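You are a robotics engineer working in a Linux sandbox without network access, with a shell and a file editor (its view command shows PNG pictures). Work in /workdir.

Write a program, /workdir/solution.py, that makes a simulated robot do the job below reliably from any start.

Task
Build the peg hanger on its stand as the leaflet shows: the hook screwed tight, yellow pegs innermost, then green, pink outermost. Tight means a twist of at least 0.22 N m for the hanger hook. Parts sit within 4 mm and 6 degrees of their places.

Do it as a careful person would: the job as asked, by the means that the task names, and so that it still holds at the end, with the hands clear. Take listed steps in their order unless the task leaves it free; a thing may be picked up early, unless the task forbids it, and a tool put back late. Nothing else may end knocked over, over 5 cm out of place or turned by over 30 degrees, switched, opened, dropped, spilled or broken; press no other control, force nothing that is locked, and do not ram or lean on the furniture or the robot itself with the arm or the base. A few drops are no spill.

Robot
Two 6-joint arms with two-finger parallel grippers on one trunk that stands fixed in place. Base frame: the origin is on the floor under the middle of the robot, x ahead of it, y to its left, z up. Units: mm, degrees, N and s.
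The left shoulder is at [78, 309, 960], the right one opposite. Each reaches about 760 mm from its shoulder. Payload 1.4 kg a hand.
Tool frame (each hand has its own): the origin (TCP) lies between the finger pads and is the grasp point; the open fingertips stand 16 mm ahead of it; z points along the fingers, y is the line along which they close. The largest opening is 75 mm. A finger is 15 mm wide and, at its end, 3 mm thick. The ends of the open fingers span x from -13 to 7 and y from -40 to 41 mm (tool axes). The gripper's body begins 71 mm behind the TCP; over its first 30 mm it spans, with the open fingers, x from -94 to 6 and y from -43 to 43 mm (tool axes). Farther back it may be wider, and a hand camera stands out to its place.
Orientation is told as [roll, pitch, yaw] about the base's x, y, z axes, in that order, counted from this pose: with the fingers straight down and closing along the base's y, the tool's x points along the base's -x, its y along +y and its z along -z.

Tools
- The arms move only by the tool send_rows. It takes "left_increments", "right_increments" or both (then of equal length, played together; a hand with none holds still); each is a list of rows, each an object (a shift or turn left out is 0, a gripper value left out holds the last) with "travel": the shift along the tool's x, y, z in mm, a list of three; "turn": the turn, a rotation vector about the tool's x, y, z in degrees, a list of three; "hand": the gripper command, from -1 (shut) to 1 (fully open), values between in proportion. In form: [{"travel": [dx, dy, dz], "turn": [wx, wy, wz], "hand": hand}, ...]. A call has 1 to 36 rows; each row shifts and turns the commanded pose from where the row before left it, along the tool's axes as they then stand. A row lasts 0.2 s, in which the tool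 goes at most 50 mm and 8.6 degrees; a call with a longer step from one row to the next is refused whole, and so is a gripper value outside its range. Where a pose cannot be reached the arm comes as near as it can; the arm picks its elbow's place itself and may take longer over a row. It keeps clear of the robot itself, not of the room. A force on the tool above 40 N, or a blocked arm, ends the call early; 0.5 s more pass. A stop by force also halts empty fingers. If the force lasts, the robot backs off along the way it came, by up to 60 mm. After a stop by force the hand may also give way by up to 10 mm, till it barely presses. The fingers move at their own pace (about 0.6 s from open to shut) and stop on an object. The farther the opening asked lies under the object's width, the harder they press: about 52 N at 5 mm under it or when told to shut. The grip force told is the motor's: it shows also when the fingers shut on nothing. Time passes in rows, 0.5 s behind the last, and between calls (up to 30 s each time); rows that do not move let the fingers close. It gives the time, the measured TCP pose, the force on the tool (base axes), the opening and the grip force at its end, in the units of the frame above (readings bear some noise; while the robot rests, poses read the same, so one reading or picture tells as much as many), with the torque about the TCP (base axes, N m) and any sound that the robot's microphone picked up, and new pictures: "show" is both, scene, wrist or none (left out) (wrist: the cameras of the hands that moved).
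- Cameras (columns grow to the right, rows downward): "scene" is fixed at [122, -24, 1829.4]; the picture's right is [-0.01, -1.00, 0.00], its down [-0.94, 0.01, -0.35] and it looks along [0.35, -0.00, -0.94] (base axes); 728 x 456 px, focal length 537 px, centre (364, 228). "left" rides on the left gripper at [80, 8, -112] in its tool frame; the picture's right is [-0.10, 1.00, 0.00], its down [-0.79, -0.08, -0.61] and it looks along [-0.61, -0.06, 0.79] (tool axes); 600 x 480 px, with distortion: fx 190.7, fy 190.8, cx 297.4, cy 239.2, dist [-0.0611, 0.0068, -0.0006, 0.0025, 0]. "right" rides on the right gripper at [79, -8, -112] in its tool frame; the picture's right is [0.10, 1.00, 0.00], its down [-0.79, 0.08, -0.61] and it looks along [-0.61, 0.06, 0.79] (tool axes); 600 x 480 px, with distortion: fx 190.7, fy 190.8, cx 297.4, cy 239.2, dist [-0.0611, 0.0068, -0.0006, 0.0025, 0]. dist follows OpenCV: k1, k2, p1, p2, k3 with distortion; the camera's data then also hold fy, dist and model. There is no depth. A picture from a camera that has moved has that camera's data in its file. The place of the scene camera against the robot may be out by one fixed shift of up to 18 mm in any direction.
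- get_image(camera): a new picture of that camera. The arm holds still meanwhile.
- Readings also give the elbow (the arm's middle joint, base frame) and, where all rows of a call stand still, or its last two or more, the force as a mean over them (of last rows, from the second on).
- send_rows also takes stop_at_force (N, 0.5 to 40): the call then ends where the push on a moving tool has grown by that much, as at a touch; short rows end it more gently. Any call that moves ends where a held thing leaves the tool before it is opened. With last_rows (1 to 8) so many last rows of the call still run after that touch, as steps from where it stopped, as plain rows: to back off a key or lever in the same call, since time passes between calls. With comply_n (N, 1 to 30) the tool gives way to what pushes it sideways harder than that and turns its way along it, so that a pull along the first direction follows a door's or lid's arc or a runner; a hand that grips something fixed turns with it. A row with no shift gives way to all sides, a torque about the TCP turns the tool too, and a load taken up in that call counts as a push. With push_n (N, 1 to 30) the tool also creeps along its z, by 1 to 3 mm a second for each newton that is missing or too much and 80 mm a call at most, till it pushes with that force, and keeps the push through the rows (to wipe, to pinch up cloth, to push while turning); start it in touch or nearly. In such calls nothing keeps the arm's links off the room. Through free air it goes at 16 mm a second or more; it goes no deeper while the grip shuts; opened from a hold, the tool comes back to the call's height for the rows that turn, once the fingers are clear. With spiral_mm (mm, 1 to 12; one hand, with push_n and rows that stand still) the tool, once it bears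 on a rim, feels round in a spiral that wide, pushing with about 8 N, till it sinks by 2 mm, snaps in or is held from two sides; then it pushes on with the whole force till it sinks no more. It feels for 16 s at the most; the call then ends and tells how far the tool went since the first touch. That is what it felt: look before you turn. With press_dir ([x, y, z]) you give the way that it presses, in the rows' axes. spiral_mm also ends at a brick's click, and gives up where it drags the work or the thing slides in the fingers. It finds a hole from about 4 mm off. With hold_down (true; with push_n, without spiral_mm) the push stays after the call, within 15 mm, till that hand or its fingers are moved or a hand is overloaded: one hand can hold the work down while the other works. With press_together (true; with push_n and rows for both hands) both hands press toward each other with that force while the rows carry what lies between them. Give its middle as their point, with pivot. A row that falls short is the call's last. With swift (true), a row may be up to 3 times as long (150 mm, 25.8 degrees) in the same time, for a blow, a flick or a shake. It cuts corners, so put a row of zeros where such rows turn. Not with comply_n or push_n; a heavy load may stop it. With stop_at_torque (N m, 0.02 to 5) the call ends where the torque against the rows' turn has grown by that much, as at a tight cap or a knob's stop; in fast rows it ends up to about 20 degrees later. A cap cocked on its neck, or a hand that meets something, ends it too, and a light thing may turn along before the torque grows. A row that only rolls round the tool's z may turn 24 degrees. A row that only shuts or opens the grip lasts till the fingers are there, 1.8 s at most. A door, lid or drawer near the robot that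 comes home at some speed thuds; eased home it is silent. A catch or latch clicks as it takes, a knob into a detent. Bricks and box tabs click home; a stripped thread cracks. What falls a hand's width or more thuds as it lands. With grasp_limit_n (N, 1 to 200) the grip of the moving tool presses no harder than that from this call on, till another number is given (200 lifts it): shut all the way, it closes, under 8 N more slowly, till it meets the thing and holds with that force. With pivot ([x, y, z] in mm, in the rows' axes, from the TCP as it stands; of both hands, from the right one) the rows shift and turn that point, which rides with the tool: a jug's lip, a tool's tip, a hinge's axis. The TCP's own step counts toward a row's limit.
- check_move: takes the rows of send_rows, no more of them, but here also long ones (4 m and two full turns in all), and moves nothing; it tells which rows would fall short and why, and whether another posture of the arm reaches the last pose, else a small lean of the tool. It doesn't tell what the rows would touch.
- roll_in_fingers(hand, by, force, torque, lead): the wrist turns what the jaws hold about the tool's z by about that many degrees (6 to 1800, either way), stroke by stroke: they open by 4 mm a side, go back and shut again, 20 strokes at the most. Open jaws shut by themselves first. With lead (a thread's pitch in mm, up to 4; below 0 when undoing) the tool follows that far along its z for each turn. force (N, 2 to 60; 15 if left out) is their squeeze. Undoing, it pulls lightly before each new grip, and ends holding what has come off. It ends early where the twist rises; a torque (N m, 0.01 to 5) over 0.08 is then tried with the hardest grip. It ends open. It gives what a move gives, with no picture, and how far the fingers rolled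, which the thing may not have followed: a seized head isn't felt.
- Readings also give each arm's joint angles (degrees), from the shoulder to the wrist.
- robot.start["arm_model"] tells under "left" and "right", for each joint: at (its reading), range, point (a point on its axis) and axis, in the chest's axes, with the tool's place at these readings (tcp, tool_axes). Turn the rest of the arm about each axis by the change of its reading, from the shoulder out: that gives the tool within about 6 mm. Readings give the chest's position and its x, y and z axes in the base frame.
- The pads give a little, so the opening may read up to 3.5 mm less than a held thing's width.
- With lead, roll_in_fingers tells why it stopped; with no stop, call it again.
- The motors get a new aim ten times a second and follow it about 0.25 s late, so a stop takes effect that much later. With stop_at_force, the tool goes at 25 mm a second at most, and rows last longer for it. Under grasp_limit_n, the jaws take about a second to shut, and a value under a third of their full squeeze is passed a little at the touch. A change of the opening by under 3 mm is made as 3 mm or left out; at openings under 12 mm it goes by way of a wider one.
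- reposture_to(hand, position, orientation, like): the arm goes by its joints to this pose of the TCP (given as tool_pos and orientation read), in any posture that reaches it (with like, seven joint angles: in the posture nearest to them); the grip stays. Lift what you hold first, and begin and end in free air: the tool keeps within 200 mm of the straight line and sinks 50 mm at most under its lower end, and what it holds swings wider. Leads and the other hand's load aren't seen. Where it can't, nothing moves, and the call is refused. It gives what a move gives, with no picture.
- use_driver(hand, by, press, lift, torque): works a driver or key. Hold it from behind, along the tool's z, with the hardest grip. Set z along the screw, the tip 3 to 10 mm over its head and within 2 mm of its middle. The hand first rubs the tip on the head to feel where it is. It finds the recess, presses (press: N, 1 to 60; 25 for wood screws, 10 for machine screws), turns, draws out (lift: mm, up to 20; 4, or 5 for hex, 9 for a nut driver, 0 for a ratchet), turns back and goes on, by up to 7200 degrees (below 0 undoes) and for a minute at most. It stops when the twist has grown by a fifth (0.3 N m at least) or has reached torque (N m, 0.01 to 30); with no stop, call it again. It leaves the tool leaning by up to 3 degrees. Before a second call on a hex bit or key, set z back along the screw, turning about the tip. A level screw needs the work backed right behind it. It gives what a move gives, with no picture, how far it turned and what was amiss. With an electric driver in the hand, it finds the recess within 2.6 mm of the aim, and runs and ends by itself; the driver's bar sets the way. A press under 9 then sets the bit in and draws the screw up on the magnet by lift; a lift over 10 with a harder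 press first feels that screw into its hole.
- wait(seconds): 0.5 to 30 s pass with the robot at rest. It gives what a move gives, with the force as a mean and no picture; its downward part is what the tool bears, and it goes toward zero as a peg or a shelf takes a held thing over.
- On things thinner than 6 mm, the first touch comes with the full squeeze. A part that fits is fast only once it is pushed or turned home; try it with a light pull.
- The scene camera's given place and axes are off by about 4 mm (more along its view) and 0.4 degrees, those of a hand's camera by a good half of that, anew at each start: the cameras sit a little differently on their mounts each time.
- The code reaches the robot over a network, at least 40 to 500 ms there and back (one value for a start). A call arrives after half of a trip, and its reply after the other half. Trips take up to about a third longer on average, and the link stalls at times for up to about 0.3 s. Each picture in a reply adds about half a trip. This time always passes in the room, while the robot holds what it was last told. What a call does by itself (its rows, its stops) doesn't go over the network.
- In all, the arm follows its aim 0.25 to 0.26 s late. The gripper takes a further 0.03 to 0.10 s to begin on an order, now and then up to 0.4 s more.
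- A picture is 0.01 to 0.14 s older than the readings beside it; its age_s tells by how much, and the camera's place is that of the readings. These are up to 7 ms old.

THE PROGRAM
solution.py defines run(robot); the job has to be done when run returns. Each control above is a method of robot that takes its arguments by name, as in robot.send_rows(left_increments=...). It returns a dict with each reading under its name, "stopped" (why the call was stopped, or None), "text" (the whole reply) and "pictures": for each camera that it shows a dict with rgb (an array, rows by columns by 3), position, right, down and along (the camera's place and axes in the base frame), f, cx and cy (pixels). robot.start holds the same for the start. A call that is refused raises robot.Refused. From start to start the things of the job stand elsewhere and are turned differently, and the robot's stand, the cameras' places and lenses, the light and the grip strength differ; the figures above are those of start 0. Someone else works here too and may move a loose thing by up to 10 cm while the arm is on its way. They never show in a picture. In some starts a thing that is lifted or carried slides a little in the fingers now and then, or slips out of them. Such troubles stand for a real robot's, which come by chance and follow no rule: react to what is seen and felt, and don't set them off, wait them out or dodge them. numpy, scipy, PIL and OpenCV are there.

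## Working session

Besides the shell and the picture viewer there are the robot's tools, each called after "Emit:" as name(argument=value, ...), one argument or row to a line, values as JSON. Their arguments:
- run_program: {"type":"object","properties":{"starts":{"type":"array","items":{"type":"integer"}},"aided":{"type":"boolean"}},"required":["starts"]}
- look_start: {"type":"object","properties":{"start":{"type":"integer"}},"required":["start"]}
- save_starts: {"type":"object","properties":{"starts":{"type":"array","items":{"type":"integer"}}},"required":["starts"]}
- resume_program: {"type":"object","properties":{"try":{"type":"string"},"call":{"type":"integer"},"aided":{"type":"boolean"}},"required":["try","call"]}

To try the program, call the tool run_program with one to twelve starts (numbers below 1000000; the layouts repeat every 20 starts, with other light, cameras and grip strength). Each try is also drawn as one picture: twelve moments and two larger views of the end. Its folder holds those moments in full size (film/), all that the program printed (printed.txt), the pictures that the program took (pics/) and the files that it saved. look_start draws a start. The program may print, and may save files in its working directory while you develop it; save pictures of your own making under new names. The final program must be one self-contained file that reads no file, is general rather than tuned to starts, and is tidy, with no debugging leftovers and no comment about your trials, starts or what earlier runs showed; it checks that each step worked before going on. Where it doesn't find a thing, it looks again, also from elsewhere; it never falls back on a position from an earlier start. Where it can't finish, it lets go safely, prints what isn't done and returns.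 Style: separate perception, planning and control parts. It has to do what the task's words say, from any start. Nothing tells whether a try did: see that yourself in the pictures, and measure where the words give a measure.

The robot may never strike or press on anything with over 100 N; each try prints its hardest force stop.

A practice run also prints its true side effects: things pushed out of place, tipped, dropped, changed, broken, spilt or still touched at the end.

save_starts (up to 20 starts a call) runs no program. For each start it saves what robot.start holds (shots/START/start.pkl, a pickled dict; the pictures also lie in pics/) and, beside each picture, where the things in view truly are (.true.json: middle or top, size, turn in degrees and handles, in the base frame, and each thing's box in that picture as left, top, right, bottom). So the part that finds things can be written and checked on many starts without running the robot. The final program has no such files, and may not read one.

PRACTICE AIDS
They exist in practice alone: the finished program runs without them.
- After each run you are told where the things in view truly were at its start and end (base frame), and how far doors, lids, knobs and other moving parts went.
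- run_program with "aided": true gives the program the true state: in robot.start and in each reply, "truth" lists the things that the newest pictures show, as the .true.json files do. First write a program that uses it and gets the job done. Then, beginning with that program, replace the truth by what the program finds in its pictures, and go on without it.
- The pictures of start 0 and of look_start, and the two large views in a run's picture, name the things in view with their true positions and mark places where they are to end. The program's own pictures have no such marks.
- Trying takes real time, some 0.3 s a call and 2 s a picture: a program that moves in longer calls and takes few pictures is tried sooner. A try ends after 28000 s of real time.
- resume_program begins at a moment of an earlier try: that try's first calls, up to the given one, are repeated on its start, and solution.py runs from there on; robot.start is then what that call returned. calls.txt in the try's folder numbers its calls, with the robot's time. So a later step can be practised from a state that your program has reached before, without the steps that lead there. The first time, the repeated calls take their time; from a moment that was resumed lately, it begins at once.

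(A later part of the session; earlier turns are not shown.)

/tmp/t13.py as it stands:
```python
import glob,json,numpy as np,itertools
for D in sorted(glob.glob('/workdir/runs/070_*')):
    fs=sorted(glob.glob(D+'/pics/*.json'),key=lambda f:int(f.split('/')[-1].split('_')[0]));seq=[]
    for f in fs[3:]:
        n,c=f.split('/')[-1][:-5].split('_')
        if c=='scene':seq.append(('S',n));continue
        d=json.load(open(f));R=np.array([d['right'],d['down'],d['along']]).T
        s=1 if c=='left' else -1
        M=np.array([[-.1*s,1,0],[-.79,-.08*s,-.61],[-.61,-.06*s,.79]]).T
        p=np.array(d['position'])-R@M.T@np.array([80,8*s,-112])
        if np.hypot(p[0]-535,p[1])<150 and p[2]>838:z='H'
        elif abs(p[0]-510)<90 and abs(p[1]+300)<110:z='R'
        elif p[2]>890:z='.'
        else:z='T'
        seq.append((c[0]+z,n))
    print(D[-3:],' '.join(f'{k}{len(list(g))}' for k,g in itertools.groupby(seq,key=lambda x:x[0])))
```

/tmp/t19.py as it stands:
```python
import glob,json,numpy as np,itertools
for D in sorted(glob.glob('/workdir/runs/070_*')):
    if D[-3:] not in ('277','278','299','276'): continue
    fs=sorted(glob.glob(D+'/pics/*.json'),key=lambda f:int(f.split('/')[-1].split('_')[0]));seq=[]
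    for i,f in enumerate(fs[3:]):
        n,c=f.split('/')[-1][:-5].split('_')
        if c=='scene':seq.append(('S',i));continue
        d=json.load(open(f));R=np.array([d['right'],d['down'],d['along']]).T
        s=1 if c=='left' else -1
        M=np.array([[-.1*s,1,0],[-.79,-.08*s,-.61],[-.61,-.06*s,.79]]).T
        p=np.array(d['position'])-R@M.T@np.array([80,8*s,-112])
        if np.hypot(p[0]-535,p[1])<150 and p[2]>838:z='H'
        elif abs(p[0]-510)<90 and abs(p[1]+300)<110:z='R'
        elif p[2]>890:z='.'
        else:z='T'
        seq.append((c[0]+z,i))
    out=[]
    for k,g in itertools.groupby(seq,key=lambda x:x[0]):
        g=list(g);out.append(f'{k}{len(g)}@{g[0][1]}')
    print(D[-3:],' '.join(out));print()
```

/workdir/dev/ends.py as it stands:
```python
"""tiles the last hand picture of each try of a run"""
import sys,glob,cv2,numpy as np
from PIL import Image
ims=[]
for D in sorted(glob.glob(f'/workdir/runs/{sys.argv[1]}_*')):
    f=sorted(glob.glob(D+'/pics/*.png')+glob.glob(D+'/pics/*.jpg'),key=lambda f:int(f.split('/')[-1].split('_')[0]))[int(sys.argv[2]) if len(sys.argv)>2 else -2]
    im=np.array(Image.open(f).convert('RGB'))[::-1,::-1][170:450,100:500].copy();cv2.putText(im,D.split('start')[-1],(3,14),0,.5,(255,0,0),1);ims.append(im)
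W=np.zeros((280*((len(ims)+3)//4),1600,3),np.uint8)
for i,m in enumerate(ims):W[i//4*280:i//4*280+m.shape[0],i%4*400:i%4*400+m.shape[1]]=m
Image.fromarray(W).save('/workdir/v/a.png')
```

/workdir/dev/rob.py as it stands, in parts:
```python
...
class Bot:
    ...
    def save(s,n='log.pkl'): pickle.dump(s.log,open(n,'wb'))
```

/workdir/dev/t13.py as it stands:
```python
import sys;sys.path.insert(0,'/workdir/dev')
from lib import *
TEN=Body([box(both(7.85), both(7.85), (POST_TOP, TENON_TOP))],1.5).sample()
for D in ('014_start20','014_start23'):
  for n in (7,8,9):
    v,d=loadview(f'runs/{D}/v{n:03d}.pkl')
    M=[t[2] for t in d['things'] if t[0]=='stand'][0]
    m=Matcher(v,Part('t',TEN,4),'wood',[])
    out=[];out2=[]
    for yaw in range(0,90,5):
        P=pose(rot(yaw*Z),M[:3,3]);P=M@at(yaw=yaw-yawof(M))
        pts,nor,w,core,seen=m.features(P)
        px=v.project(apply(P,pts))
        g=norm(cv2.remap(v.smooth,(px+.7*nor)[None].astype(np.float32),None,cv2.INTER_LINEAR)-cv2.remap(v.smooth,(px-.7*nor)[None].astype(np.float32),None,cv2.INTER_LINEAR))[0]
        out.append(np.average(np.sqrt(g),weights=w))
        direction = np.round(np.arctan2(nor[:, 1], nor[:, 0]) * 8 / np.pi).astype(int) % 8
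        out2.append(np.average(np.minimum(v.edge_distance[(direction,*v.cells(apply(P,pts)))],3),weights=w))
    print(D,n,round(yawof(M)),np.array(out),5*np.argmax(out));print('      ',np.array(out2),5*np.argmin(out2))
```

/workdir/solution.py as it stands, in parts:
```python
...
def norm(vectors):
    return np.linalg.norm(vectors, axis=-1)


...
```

```bash
cd /workdir && cmp solution.py solution_072.py && echo "solution.py is the tested file" && for d in runs/072_*; do cmp -s $d/solution.py solution.py || echo "differs $d"; echo "$d printed: $(wc -c < $d/printed.txt) bytes"; done
python3 - <<'E'
import numpy as np
P={280:[(583,-49),(583,47),(487,-48),(486,47),(458,-77),(611,-77),(458,76),(612,76),(429,103),(639,-106),(639,104)],
284:[(583,-48),(583,48),(486,-48),(486,48),(458,-76),(457,76),(611,-76),(611,77),(430,105),(639,-105),(640,106)],
285:[(583,-49),(583,49),(486,47),(487,-48),(457,75),(459,-76),(611,-77),(610,77),(431,-105),(638,-105),(638,105)],
286:[(582,-48),(583,48),(486,-47),(486,48),(458,-75),(611,-76),(458,76),(611,77),(430,104),(639,-106),(639,105)],
287:[(583,-49),(582,49),(486,48),(487,-48),(458,75),(459,-76),(611,-77),(611,78),(430,-105),(429,104),(639,106)],
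288:[(583,-47),(583,49),(487,-48),(487,49),(458,-76),(611,-77),(459,77),(612,76),(430,-104),(431,106),(640,105)],
289:[(582,-48),(583,48),(487,-48),(486,47),(458,-76),(457,75),(611,-76),(611,77),(638,-105),(428,104),(639,104)],
290:[(487,-47),(583,48),(486,48),(583,-48),(457,75),(612,-76),(458,-76),(611,76),(640,-104),(430,-103),(639,105)],
291:[(488,-48),(584,48),(487,48),(584,-48),(458,76),(611,-77),(459,-76),(612,77),(430,104),(431,-104),(640,106)],
295:[(487,48),(583,48),(487,-48),(583,-48),(459,-76),(611,-77),(458,75),(612,76),(429,104),(639,-105),(640,104)],
297:[(487,-48),(583,49),(488,48),(584,-49),(612,-77),(458,76),(459,-76),(611,77),(431,-105),(639,-106),(638,106)],
303:[(584,-48),(583,48),(487,49),(487,-48),(612,-76),(459,76),(459,-76),(613,76),(430,105),(640,-104),(642,104)]}
for k,v in P.items():
    d=np.array(v,float)-(535,0);r=np.array([68]*4+[108]*4+[148]*3);e=np.linalg.norm(d-np.sign(d)*r[:,None]/2**.5,axis=1)
    q={tuple(x) for x in np.sign(d[4:8])}-{tuple(x) for x in np.sign(d[8:])};q=np.array(q.pop());g=next(x for x in d[4:8] if (np.sign(x)==q).all())
    print(k,'worst listed %.1f mm'%e.max(),' unlisted pink, extrapolated from its green: %.1f'%np.linalg.norm(g*148/108-q*148/2**.5))
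E
python3 dev/ends.py 072; sed 's/070_/072_/' /tmp/t13.py > /tmp/t13b.py; python3 /tmp/t13b.py; for d in runs/072_*; do echo -n "${d: -3}:$(grep -c reposture_to $d/calls.txt) "; done
```

```text
solution.py is the tested file
runs/072_start280 printed: 0 bytes
runs/072_start284 printed: 0 bytes
runs/072_start285 printed: 0 bytes
runs/072_start286 printed: 0 bytes
runs/072_start287 printed: 0 bytes
runs/072_start288 printed: 0 bytes
runs/072_start289 printed: 0 bytes
runs/072_start290 printed: 0 bytes
runs/072_start291 printed: 0 bytes
runs/072_start295 printed: 0 bytes
runs/072_start297 printed: 0 bytes
runs/072_start303 printed: 0 bytes
280 worst listed 2.1 mm  unlisted pink, extrapolated from its green: 1.2
284 worst listed 1.7 mm  unlisted pink, extrapolated from its green: 1.0
285 worst listed 2.1 mm  unlisted pink, extrapolated from its green: 2.9
286 worst listed 1.5 mm  unlisted pink, extrapolated from its green: 2.1
287 worst listed 1.7 mm  unlisted pink, extrapolated from its green: 1.0
288 worst listed 1.5 mm  unlisted pink, extrapolated from its green: 1.0
289 worst listed 2.4 mm  unlisted pink, extrapolated from its green: 1.0
290 worst listed 2.1 mm  unlisted pink, extrapolated from its green: 2.9
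291 worst listed 1.4 mm  unlisted pink, extrapolated from its green: 1.0
295 worst listed 1.5 mm  unlisted pink, extrapolated from its green: 0.7
297 worst listed 2.1 mm  unlisted pink, extrapolated from its green: 1.0
303 worst listed 2.4 mm  unlisted pink, extrapolated from its green: 0.7
280 S2 r.1 rR1 r.1 l.3 lH2 lT5 lH7 lT4 lH5 lT4 lH6 lT6 rT4 rH6 lT4 lH5 rH2 lH2 lT4 lH39 lR4 lH7 rR4 rH6 rR4 rH7 rR4 rH6 lR5 lH6 rR4 rH6 rR4 rH6 rR4 rH6 lR4 l.6 lT1 l.1 rR5 rH1 r.1 rH1 r.1 rH2 r.1 rR4 rH6 rR5 r.7 rH2 lH2 S1 l.1 lT3 S1 lT1 S1 l.1 rH2 lH2 S1
284 S2 r.1 rR1 r.1 l.3 lH2 lT4 lH7 lT10 lH6 lT4 lH5 lT6 rT4 rH6 lT6 rT4 rH10 lH2 lT4 lH49 lR4 lH6 rR4 rH7 rR4 rH7 rR4 rH6 lR4 lH7 rR4 rH6 rR6 rH6 rR4 rH7 lR6 l.4 lT1 l.1 rR4 r.4 rT1 r.1 rR4 r.4 rT1 r.1 rR4 rH9 lH2 S1 l.1 lT3 S1 lT1 S1 lT1 S1 lT1 S1 lT1 S1 l.1 rH2 lH2 S1
285 S2 r.1 rR1 r.1 l.3 lH2 lT4 lH6 lT4 lH5 lT10 lH5 lT6 rT4 rH6 lT6 rT4 rH7 lH2 lT3 lH44 lR5 lH7 rR4 rH7 rR4 rH7 rR4 rH6 lR4 lH8 rR4 rH6 rR4 rH6 rR4 rH6 lR4 lH6 l.1 rR4 rH7 rR4 r.7 rR4 r.5 rT1 r.1 rH2 lH2 S1 l.1 lH3 S1 lH1 S1 l.1 rH2 lH2 S1
286 S2 r.1 rR1 r.1 l.3 lH2 lT4 lH6 lT4 lH5 lT5 lH6 lT6 rT4 rH7 lT6 rT4 rH8 lH2 lT6 lH47 lR4 lH6 rR4 rH6 rR4 rH6 rR4 rH6 lR4 lH6 rR5 rH6 rR4 rH7 rR4 rH6 lR4 l.5 lT1 l.1 rR4 rH1 r.4 rT1 r.1 rR5 r.4 rT1 r.1 rR4 rH8 lH2 S1 l.2 lT2 S1 lT1 S1 lT1 S1 l.1 rH2 lH2 S1
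287 S2 r.1 rR1 r.1 l.3 lH2 lT5 lH9 lT10 lH5 lT4 lH6 lT6 rT4 rH5 lT6 rT4 rH7 lH2 lT4 lH47 l.1 lR3 lH6 rR4 rH6 rR4 rH6 rR4 rH6 lR5 lH8 rR4 rH6 rR4 rH6 rR4 rH6 l.1 lR3 lH6 rR4 r.4 rT1 r.1 rR4 rH7 r.1 rR3 r.4 rT1 r.1 rH2 lH2 S1
288 S2 r.1 rR1 r.1 l.3 lH2 lT4 lH7 lT4 lH5 lT4 lH6 lT6 rT4 rH2 S1 rR1 r.1 rH1 r.1 rT4 rH7 lT6 rT4 rH7 lH2 lT4 lH47 lR4 lH6 rR4 rH6 rR4 rH6 rR4 rH6 lR4 lH6 rR4 rH6 rR5 rH6 rR4 rH6 lR4 l.4 lT1 l.1 rR4 rH7 rR4 rH1 r.2 rH1 rT1 rH1 rR4 r.5 rT1 r.1 rH2 lH2 S1
289 S2 r.1 rR1 r.1 l.3 lH2 lT4 lH7 lT10 lH5 lT4 lH5 lT6 rT4 rH6 lT6 rT4 rH7 lH2 lT5 lH41 lR4 lH7 rR4 rH6 rR4 rH6 rR4 rH6 lR4 lH6 rR4 rH6 rR4 rH6 rR4 rH7 lR4 l.4 lT1 l.1 rR4 rH5 r.1 rR4 rH6 rR4 r.8 rH2 lH2 S1
290 S2 r.1 rR1 r.1 l.3 lH2 lT4 lH6 lT4 lH5 lT4 lH6 lT6 rT4 rH5 lT6 rT4 rH7 lH2 lT4 lH40 lR4 lH6 rR4 rH6 rR5 rH6 rR4 rH6 lR4 lH6 rR4 rH6 rR4 rH8 rR4 rH6 lR4 lH5 l.1 rR4 rH6 rR4 rH6 rR4 r.4 rT1 r.1 rH2 lH2 S1 r.1 rT1 rH1 rT2 rH1 S1 rH1 S1 rH1 S1 rH1 S1 rT1 S1 rT1 S1 rH1 S1 rT1 S1 rT1 S1 r.1 rH2 lH2 S1
291 S2 r.1 rR1 r.1 l.3 lH2 lT4 lH6 lT4 S1 lT3 S1 lT4 lH5 lT4 lH7 lT6 rT4 rH5 lT6 rT4 rH8 lH2 lT4 lH43 lR4 lH6 rR6 rH6 rR4 rH7 rR4 rH6 lR4 lH6 rR4 rH6 rR4 rH8 rR4 rH6 lR4 l.4 lT1 l.1 rR3 S1 rR5 rH1 r.1 rH5 rR4 rH4 rT1 r.1 rR4 rH5 r.1 rH2 lH2 S1 r.1 rH1 rT2 S1 rT1 S1 r.1 rH2 lH2 S1 l.1 lT3 S1 lT1 S1 lT1 S1 l.1 rH2 lH2 S1
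295 S2 r.1 rR1 r.1 l.3 lH2 lT4 lH6 lT5 lH6 lT4 lH5 lT6 rT4 rH5 lT7 rT4 rH7 lH2 lT4 lH42 lR4 lH7 rR4 rH6 rR4 rH6 rR4 rH6 lR4 lH6 rR4 rH6 rR4 rH6 rR4 rH6 lR4 lH5 l.1 rR4 rH1 r.3 rT1 r.1 rR4 r.1 rH6 rR4 rH2 r.1 rH2 r.1 rH2 lH2 S1
297 S2 r.1 rR1 r.1 l.3 lH2 lT5 S1 lT4 lH8 lT5 lH5 lT4 lH5 lT6 rT4 rH5 rT4 rH7 lH2 lT4 lH35 lR4 lH7 rR5 rH7 rR4 rH6 rR4 rH6 lR4 lH6 rR4 rH6 rR4 rH6 rR4 rH7 lR4 lH5 l.1 rR4 r.1 rH5 r.1 rR4 r.6 rR4 rH5 r.1 rH2 lH2 S1 lH4 S1 lH1 S1 lH1 S1 lH1 S1 lH1 S1 lH1 S1 lH1 S1 lH1 rH2 lH2 S1 l.1 lH3 S1 lH1 S1 lH1 S1 l.1 rH2 lH2 S1
303 S2 r.1 rR1 r.1 l.3 lH2 lT4 lH3 lT1 lH1 lT4 lH5 lT4 lH5 lT6 rT4 rH6 lT7 rT4 rH8 lH2 lT5 rH2 lH2 rT4 rH6 lH39 lR4 lH7 rR4 rH6 rR4 rH9 rR4 rH6 lR5 lH7 rR4 rH6 rR4 rH7 rR4 rH6 lR4 l.4 lT1 l.1 rR4 r.5 rT1 r.1 rR4 r.5 rT1 r.1 rR4 rH6 r.1 rH2 lH2 S1 r.1 rT3 S1 rT1 S1 r.1 rH2 lH2 S1
280:3 284:3 285:3 286:3 287:5 288:3 289:3 290:3 291:6 295:3 297:4 303:3 
```

View /workdir/v/a.png

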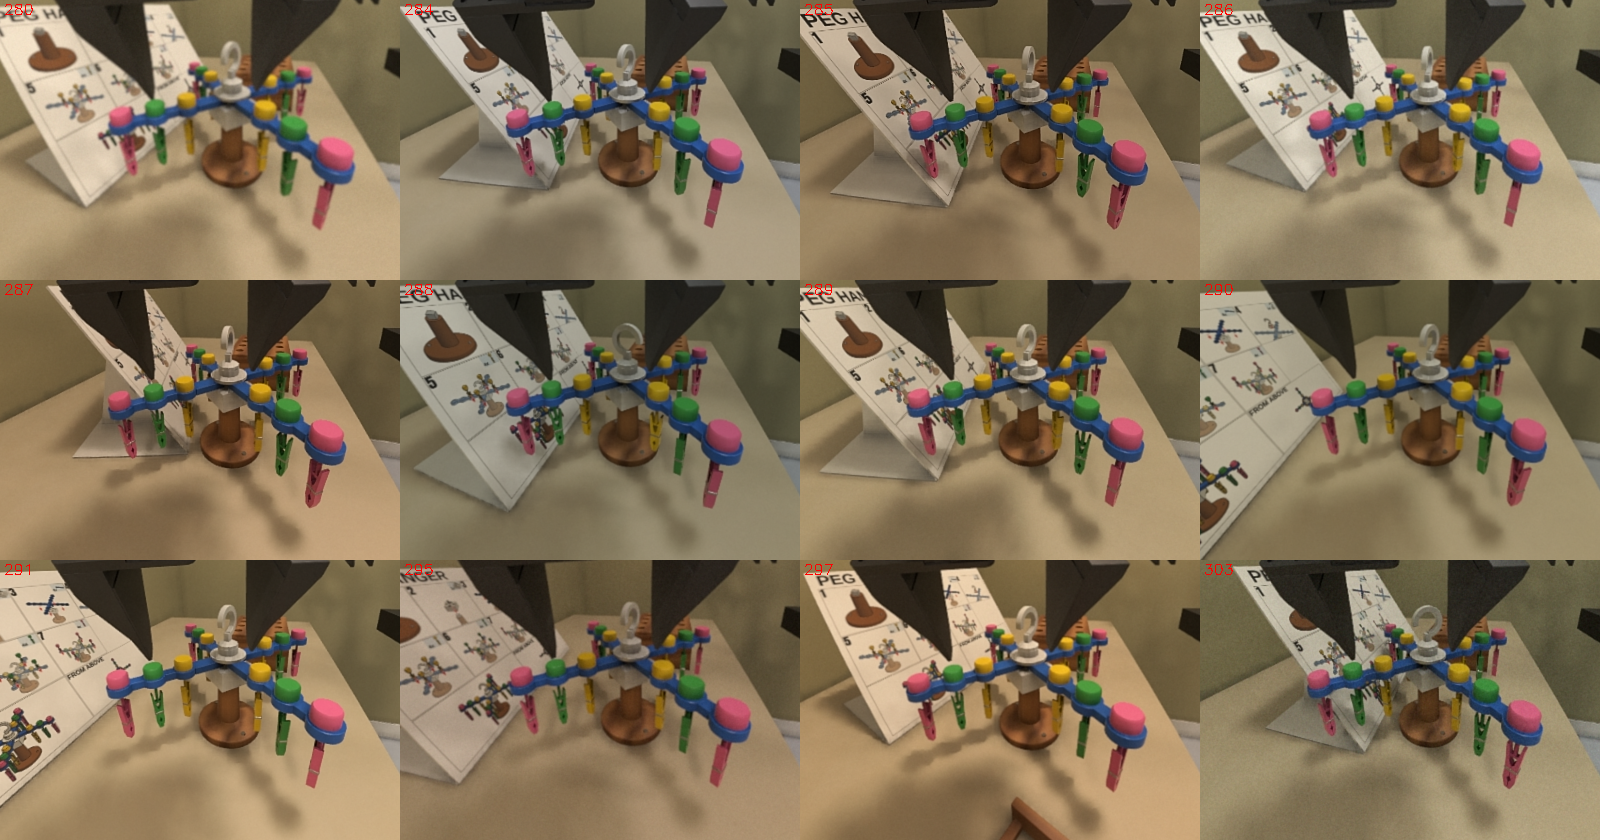

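```bash
cd /workdir && sed -e 's/070_/072_/' -e "s/('277','278','299','276')/('288','291','297','303')/" /tmp/t19.py > /tmp/t19b.py && python3 /tmp/t19b.py | cut -c1-900
```

```text
288 S2@0 r.1@2 rR1@3 r.1@4 l.3@5 lH2@8 lT4@10 lH7@14 lT4@21 lH5@25 lT4@30 lH6@34 lT6@40 rT4@46 rH2@50 S1@52 rR1@53 r.1@54 rH1@55 r.1@56 rT4@57 rH7@61 lT6@68 rT4@74 rH7@78 lH2@85 lT4@87 lH47@91 lR4@138 lH6@142 rR4@148 rH6@152 rR4@158 rH6@162 rR4@168 rH6@172 lR4@178 lH6@182 rR4@188 rH6@192 rR5@198 rH6@203 rR4@209 rH6@213 lR4@219 l.4@223 lT1@227 l.1@228 rR4@229 rH7@233 rR4@240 rH1@244 r.2@245 rH1@247 rT1@248 rH1@249 rR4@250 r.5@254 rT1@259 r.1@260 rH2@261 lH2@263 S1@265

291 S2@0 r.1@2 rR1@3 r.1@4 l.3@5 lH2@8 lT4@10 lH6@14 lT4@20 S1@24 lT3@25 S1@28 lT4@29 lH5@33 lT4@38 lH7@42 lT6@49 rT4@55 rH5@59 lT6@64 rT4@70 rH8@74 lH2@82 lT4@84 lH43@88 lR4@131 lH6@135 rR6@141 rH6@147 rR4@153 rH7@157 rR4@164 rH6@168 lR4@174 lH6@178 rR4@184 rH6@188 rR4@194 rH8@198 rR4@206 rH6@210 lR4@216 l.4@220 lT1@224 l.1@225 rR3@226 S1@229 rR5@230 rH1@235 r.1@236 rH5@237 rR4@242 rH4@246 rT1@250 r.1@251 rR4@252 rH5@256 r.1@261 rH2@262 lH2@264 S1@266 r.1@267 rH1@268 rT2@269 S1@271 rT1@272 S1@273 r.1@274 rH2@275 lH2@277 S1@279 l.1@280 lT3@281 S1@284 lT1@285 S1@286 lT1@287 S1@288 l.1@289 rH2@290 lH2@292 S1@294

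297 S2@0 r.1@2 rR1@3 r.1@4 l.3@5 lH2@8 lT5@10 S1@15 lT4@16 lH8@20 lT5@28 lH5@33 lT4@38 lH5@42 lT6@47 rT4@53 rH5@57 rT4@62 rH7@66 lH2@73 lT4@75 lH35@79 lR4@114 lH7@118 rR5@125 rH7@130 rR4@137 rH6@141 rR4@147 rH6@151 lR4@157 lH6@161 rR4@167 rH6@171 rR4@177 rH6@181 rR4@187 rH7@191 lR4@198 lH5@202 l.1@207 rR4@208 r.1@212 rH5@213 r.1@218 rR4@219 r.6@223 rR4@229 rH5@233 r.1@238 rH2@239 lH2@241 S1@243 lH4@244 S1@248 lH1@249 S1@250 lH1@251 S1@252 lH1@253 S1@254 lH1@255 S1@256 lH1@257 S1@258 lH1@259 S1@260 lH1@261 rH2@262 lH2@264 S1@266 l.1@267 lH3@268 S1@271 lH1@272 S1@273 lH1@274 S1@275 l.1@276 rH2@277 lH2@279 S1@281

303 S2@0 r.1@2 rR1@3 r.1@4 l.3@5 lH2@8 lT4@10 lH3@14 lT1@17 lH1@18 lT4@19 lH5@23 lT4@28 lH5@32 lT6@37 rT4@43 rH6@47 lT7@53 rT4@60 rH8@64 lH2@72 lT5@74 rH2@79 lH2@81 rT4@83 rH6@87 lH39@93 lR4@132 lH7@136 rR4@143 rH6@147 rR4@153 rH9@157 rR4@166 rH6@170 lR5@176 lH7@181 rR4@188 rH6@192 rR4@198 rH7@202 rR4@209 rH6@213 lR4@219 l.4@223 lT1@227 l.1@228 rR4@229 r.5@233 rT1@238 r.1@239 rR4@240 r.5@244 rT1@249 r.1@250 rR4@251 rH6@255 r.1@261 rH2@262 lH2@264 S1@266 r.1@267 rT3@268 S1@271 rT1@272 S1@273 r.1@274 rH2@275 lH2@277 S1@279
```

```bash
cd /workdir && cat > /tmp/t22.py <<'E'
import glob,cv2,numpy as np
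from PIL import Image
rows=[('288',[49,50,51,52,56,57]),('291',[21,22,23,24,27,28]),('291',[226,227,228,229,230,233]),('297',[11,12,13,14,15,19]),('303',[13,14,15,16,17,18]),('303',[75,76,77,78,83,86])]
w,h=310,266;W=np.zeros((h*len(rows),w*6,3),np.uint8)
for r,(s,idx) in enumerate(rows):
    fs=sorted(glob.glob(f'runs/072_start{s}/pics/*.png'),key=lambda f:int(f.split('/')[-1].split('_')[0]))[3:]
    calls=[l.split() for l in open(f'runs/072_start{s}/calls.txt')];gi=[k for k,c in enumerate(calls) if c[-1]=='get_image']
    for c,i in enumerate(idx):
        im=np.array(Image.open(fs[i]).convert('RGB'))
        im=im[10:370,110:530] if 'scene' in fs[i] else im[::-1,::-1][130:430,125:475]
        im=cv2.resize(np.ascontiguousarray(im),(w,h),interpolation=cv2.INTER_AREA);cv2.putText(im,f'{s} call {calls[gi[i]][0]}',(3,14),0,.5,(255,0,0),1);W[r*h:r*h+h,c*w:c*w+w]=im
    print(s,' '.join(c[0]+':'+c[-1][:3] for c in calls[gi[idx[0]]:gi[idx[-1]]+1]))
Image.fromarray(W).save('v/b.png')
E
python3 /tmp/t22.py
```

```text
288 123:get 124:sen 125:get 126:sen 127:get 128:sen 129:sen 130:sen 131:sen 132:sen 133:sen 134:sen 135:sen 136:sen 137:get 138:sen 139:get 140:sen 141:get 142:sen 143:get 144:sen 145:get 146:sen 147:get
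291 51:get 52:sen 53:get 54:sen 55:sen 56:get 57:sen 58:rep 59:sen 60:sen 61:get 62:sen 63:get 64:sen 65:get 66:sen 67:get 68:sen 69:sen 70:sen 71:sen 72:rep 73:sen 74:get
291 692:get 693:sen 694:get 695:sen 696:get 697:sen 698:sen 699:sen 700:sen 701:sen 702:rep 703:sen 704:get 705:sen 706:get 707:sen 708:get 709:sen 710:sen 711:get 712:sen 713:get
297 27:get 28:sen 29:sen 30:get 31:sen 32:sen 33:sen 34:get 35:sen 36:get 37:sen 38:sen 39:sen 40:sen 41:rep 42:sen 43:sen 44:get 45:sen 46:sen 47:get 48:sen 49:get 50:sen 51:get 52:sen 53:sen 54:get
303 32:get 33:sen 34:get 35:sen 36:sen 37:get 38:sen 39:get 40:sen 41:get 42:sen 43:sen 44:sen 45:get
303 198:get 199:sen 200:sen 201:get 202:sen 203:sen 204:get 205:sen 206:sen 207:sen 208:sen 209:get 210:sen 211:sen 212:sen 213:get 214:sen 215:get 216:sen 217:sen 218:sen 219:get 220:sen 221:get 222:sen 223:sen 224:sen 225:get 226:sen 227:get 228:sen 229:get 230:sen 231:sen 232:get
```

View /workdir/v/b.png

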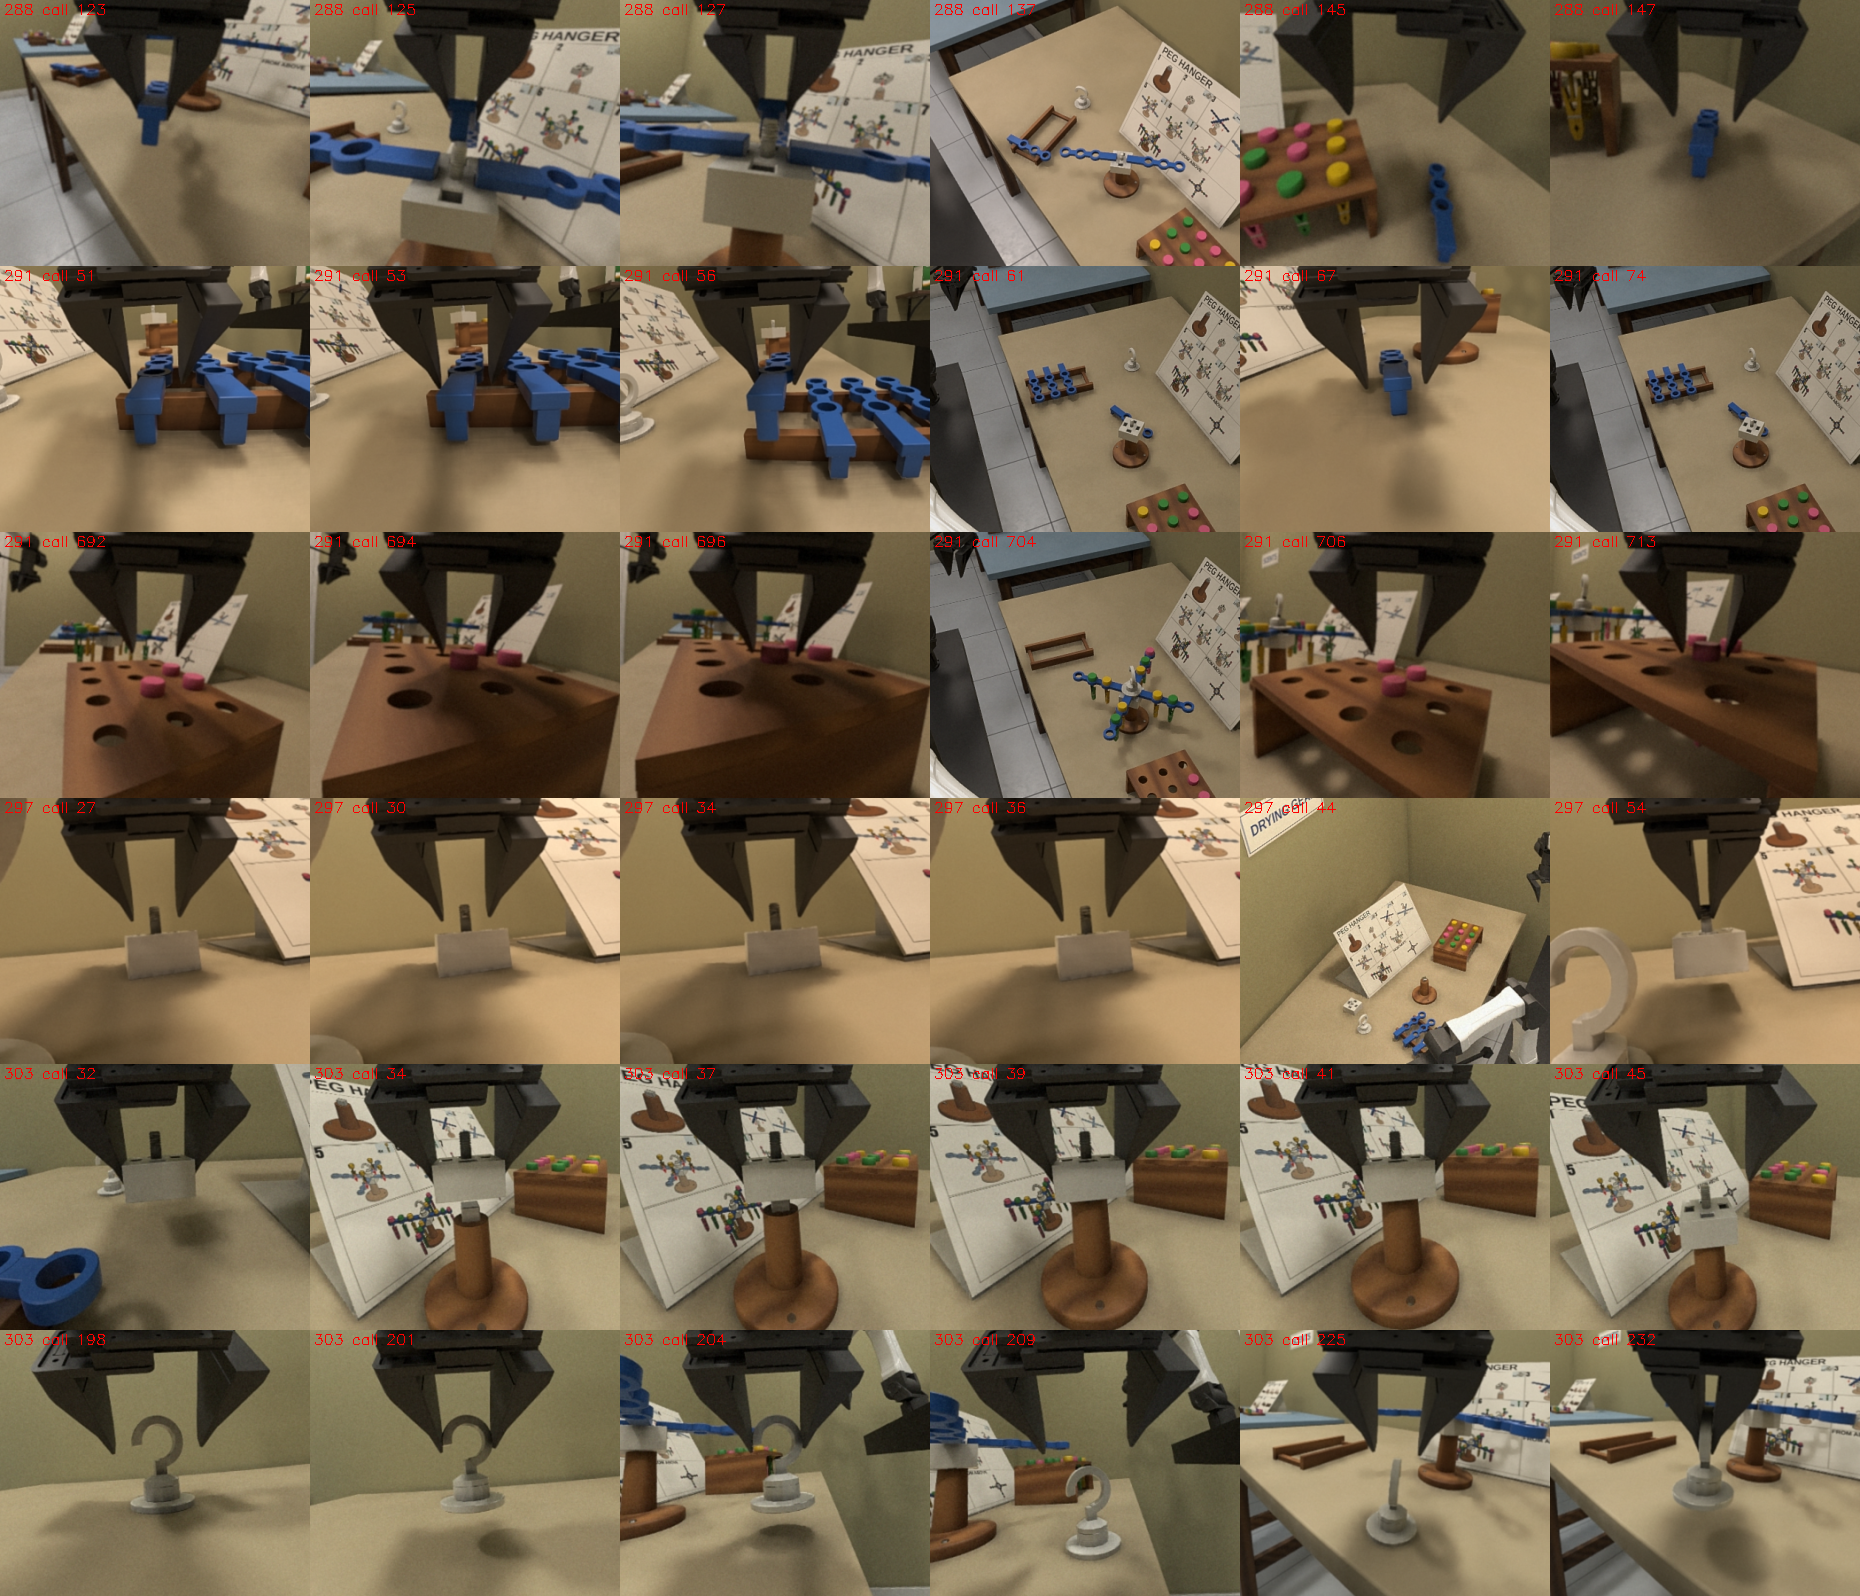

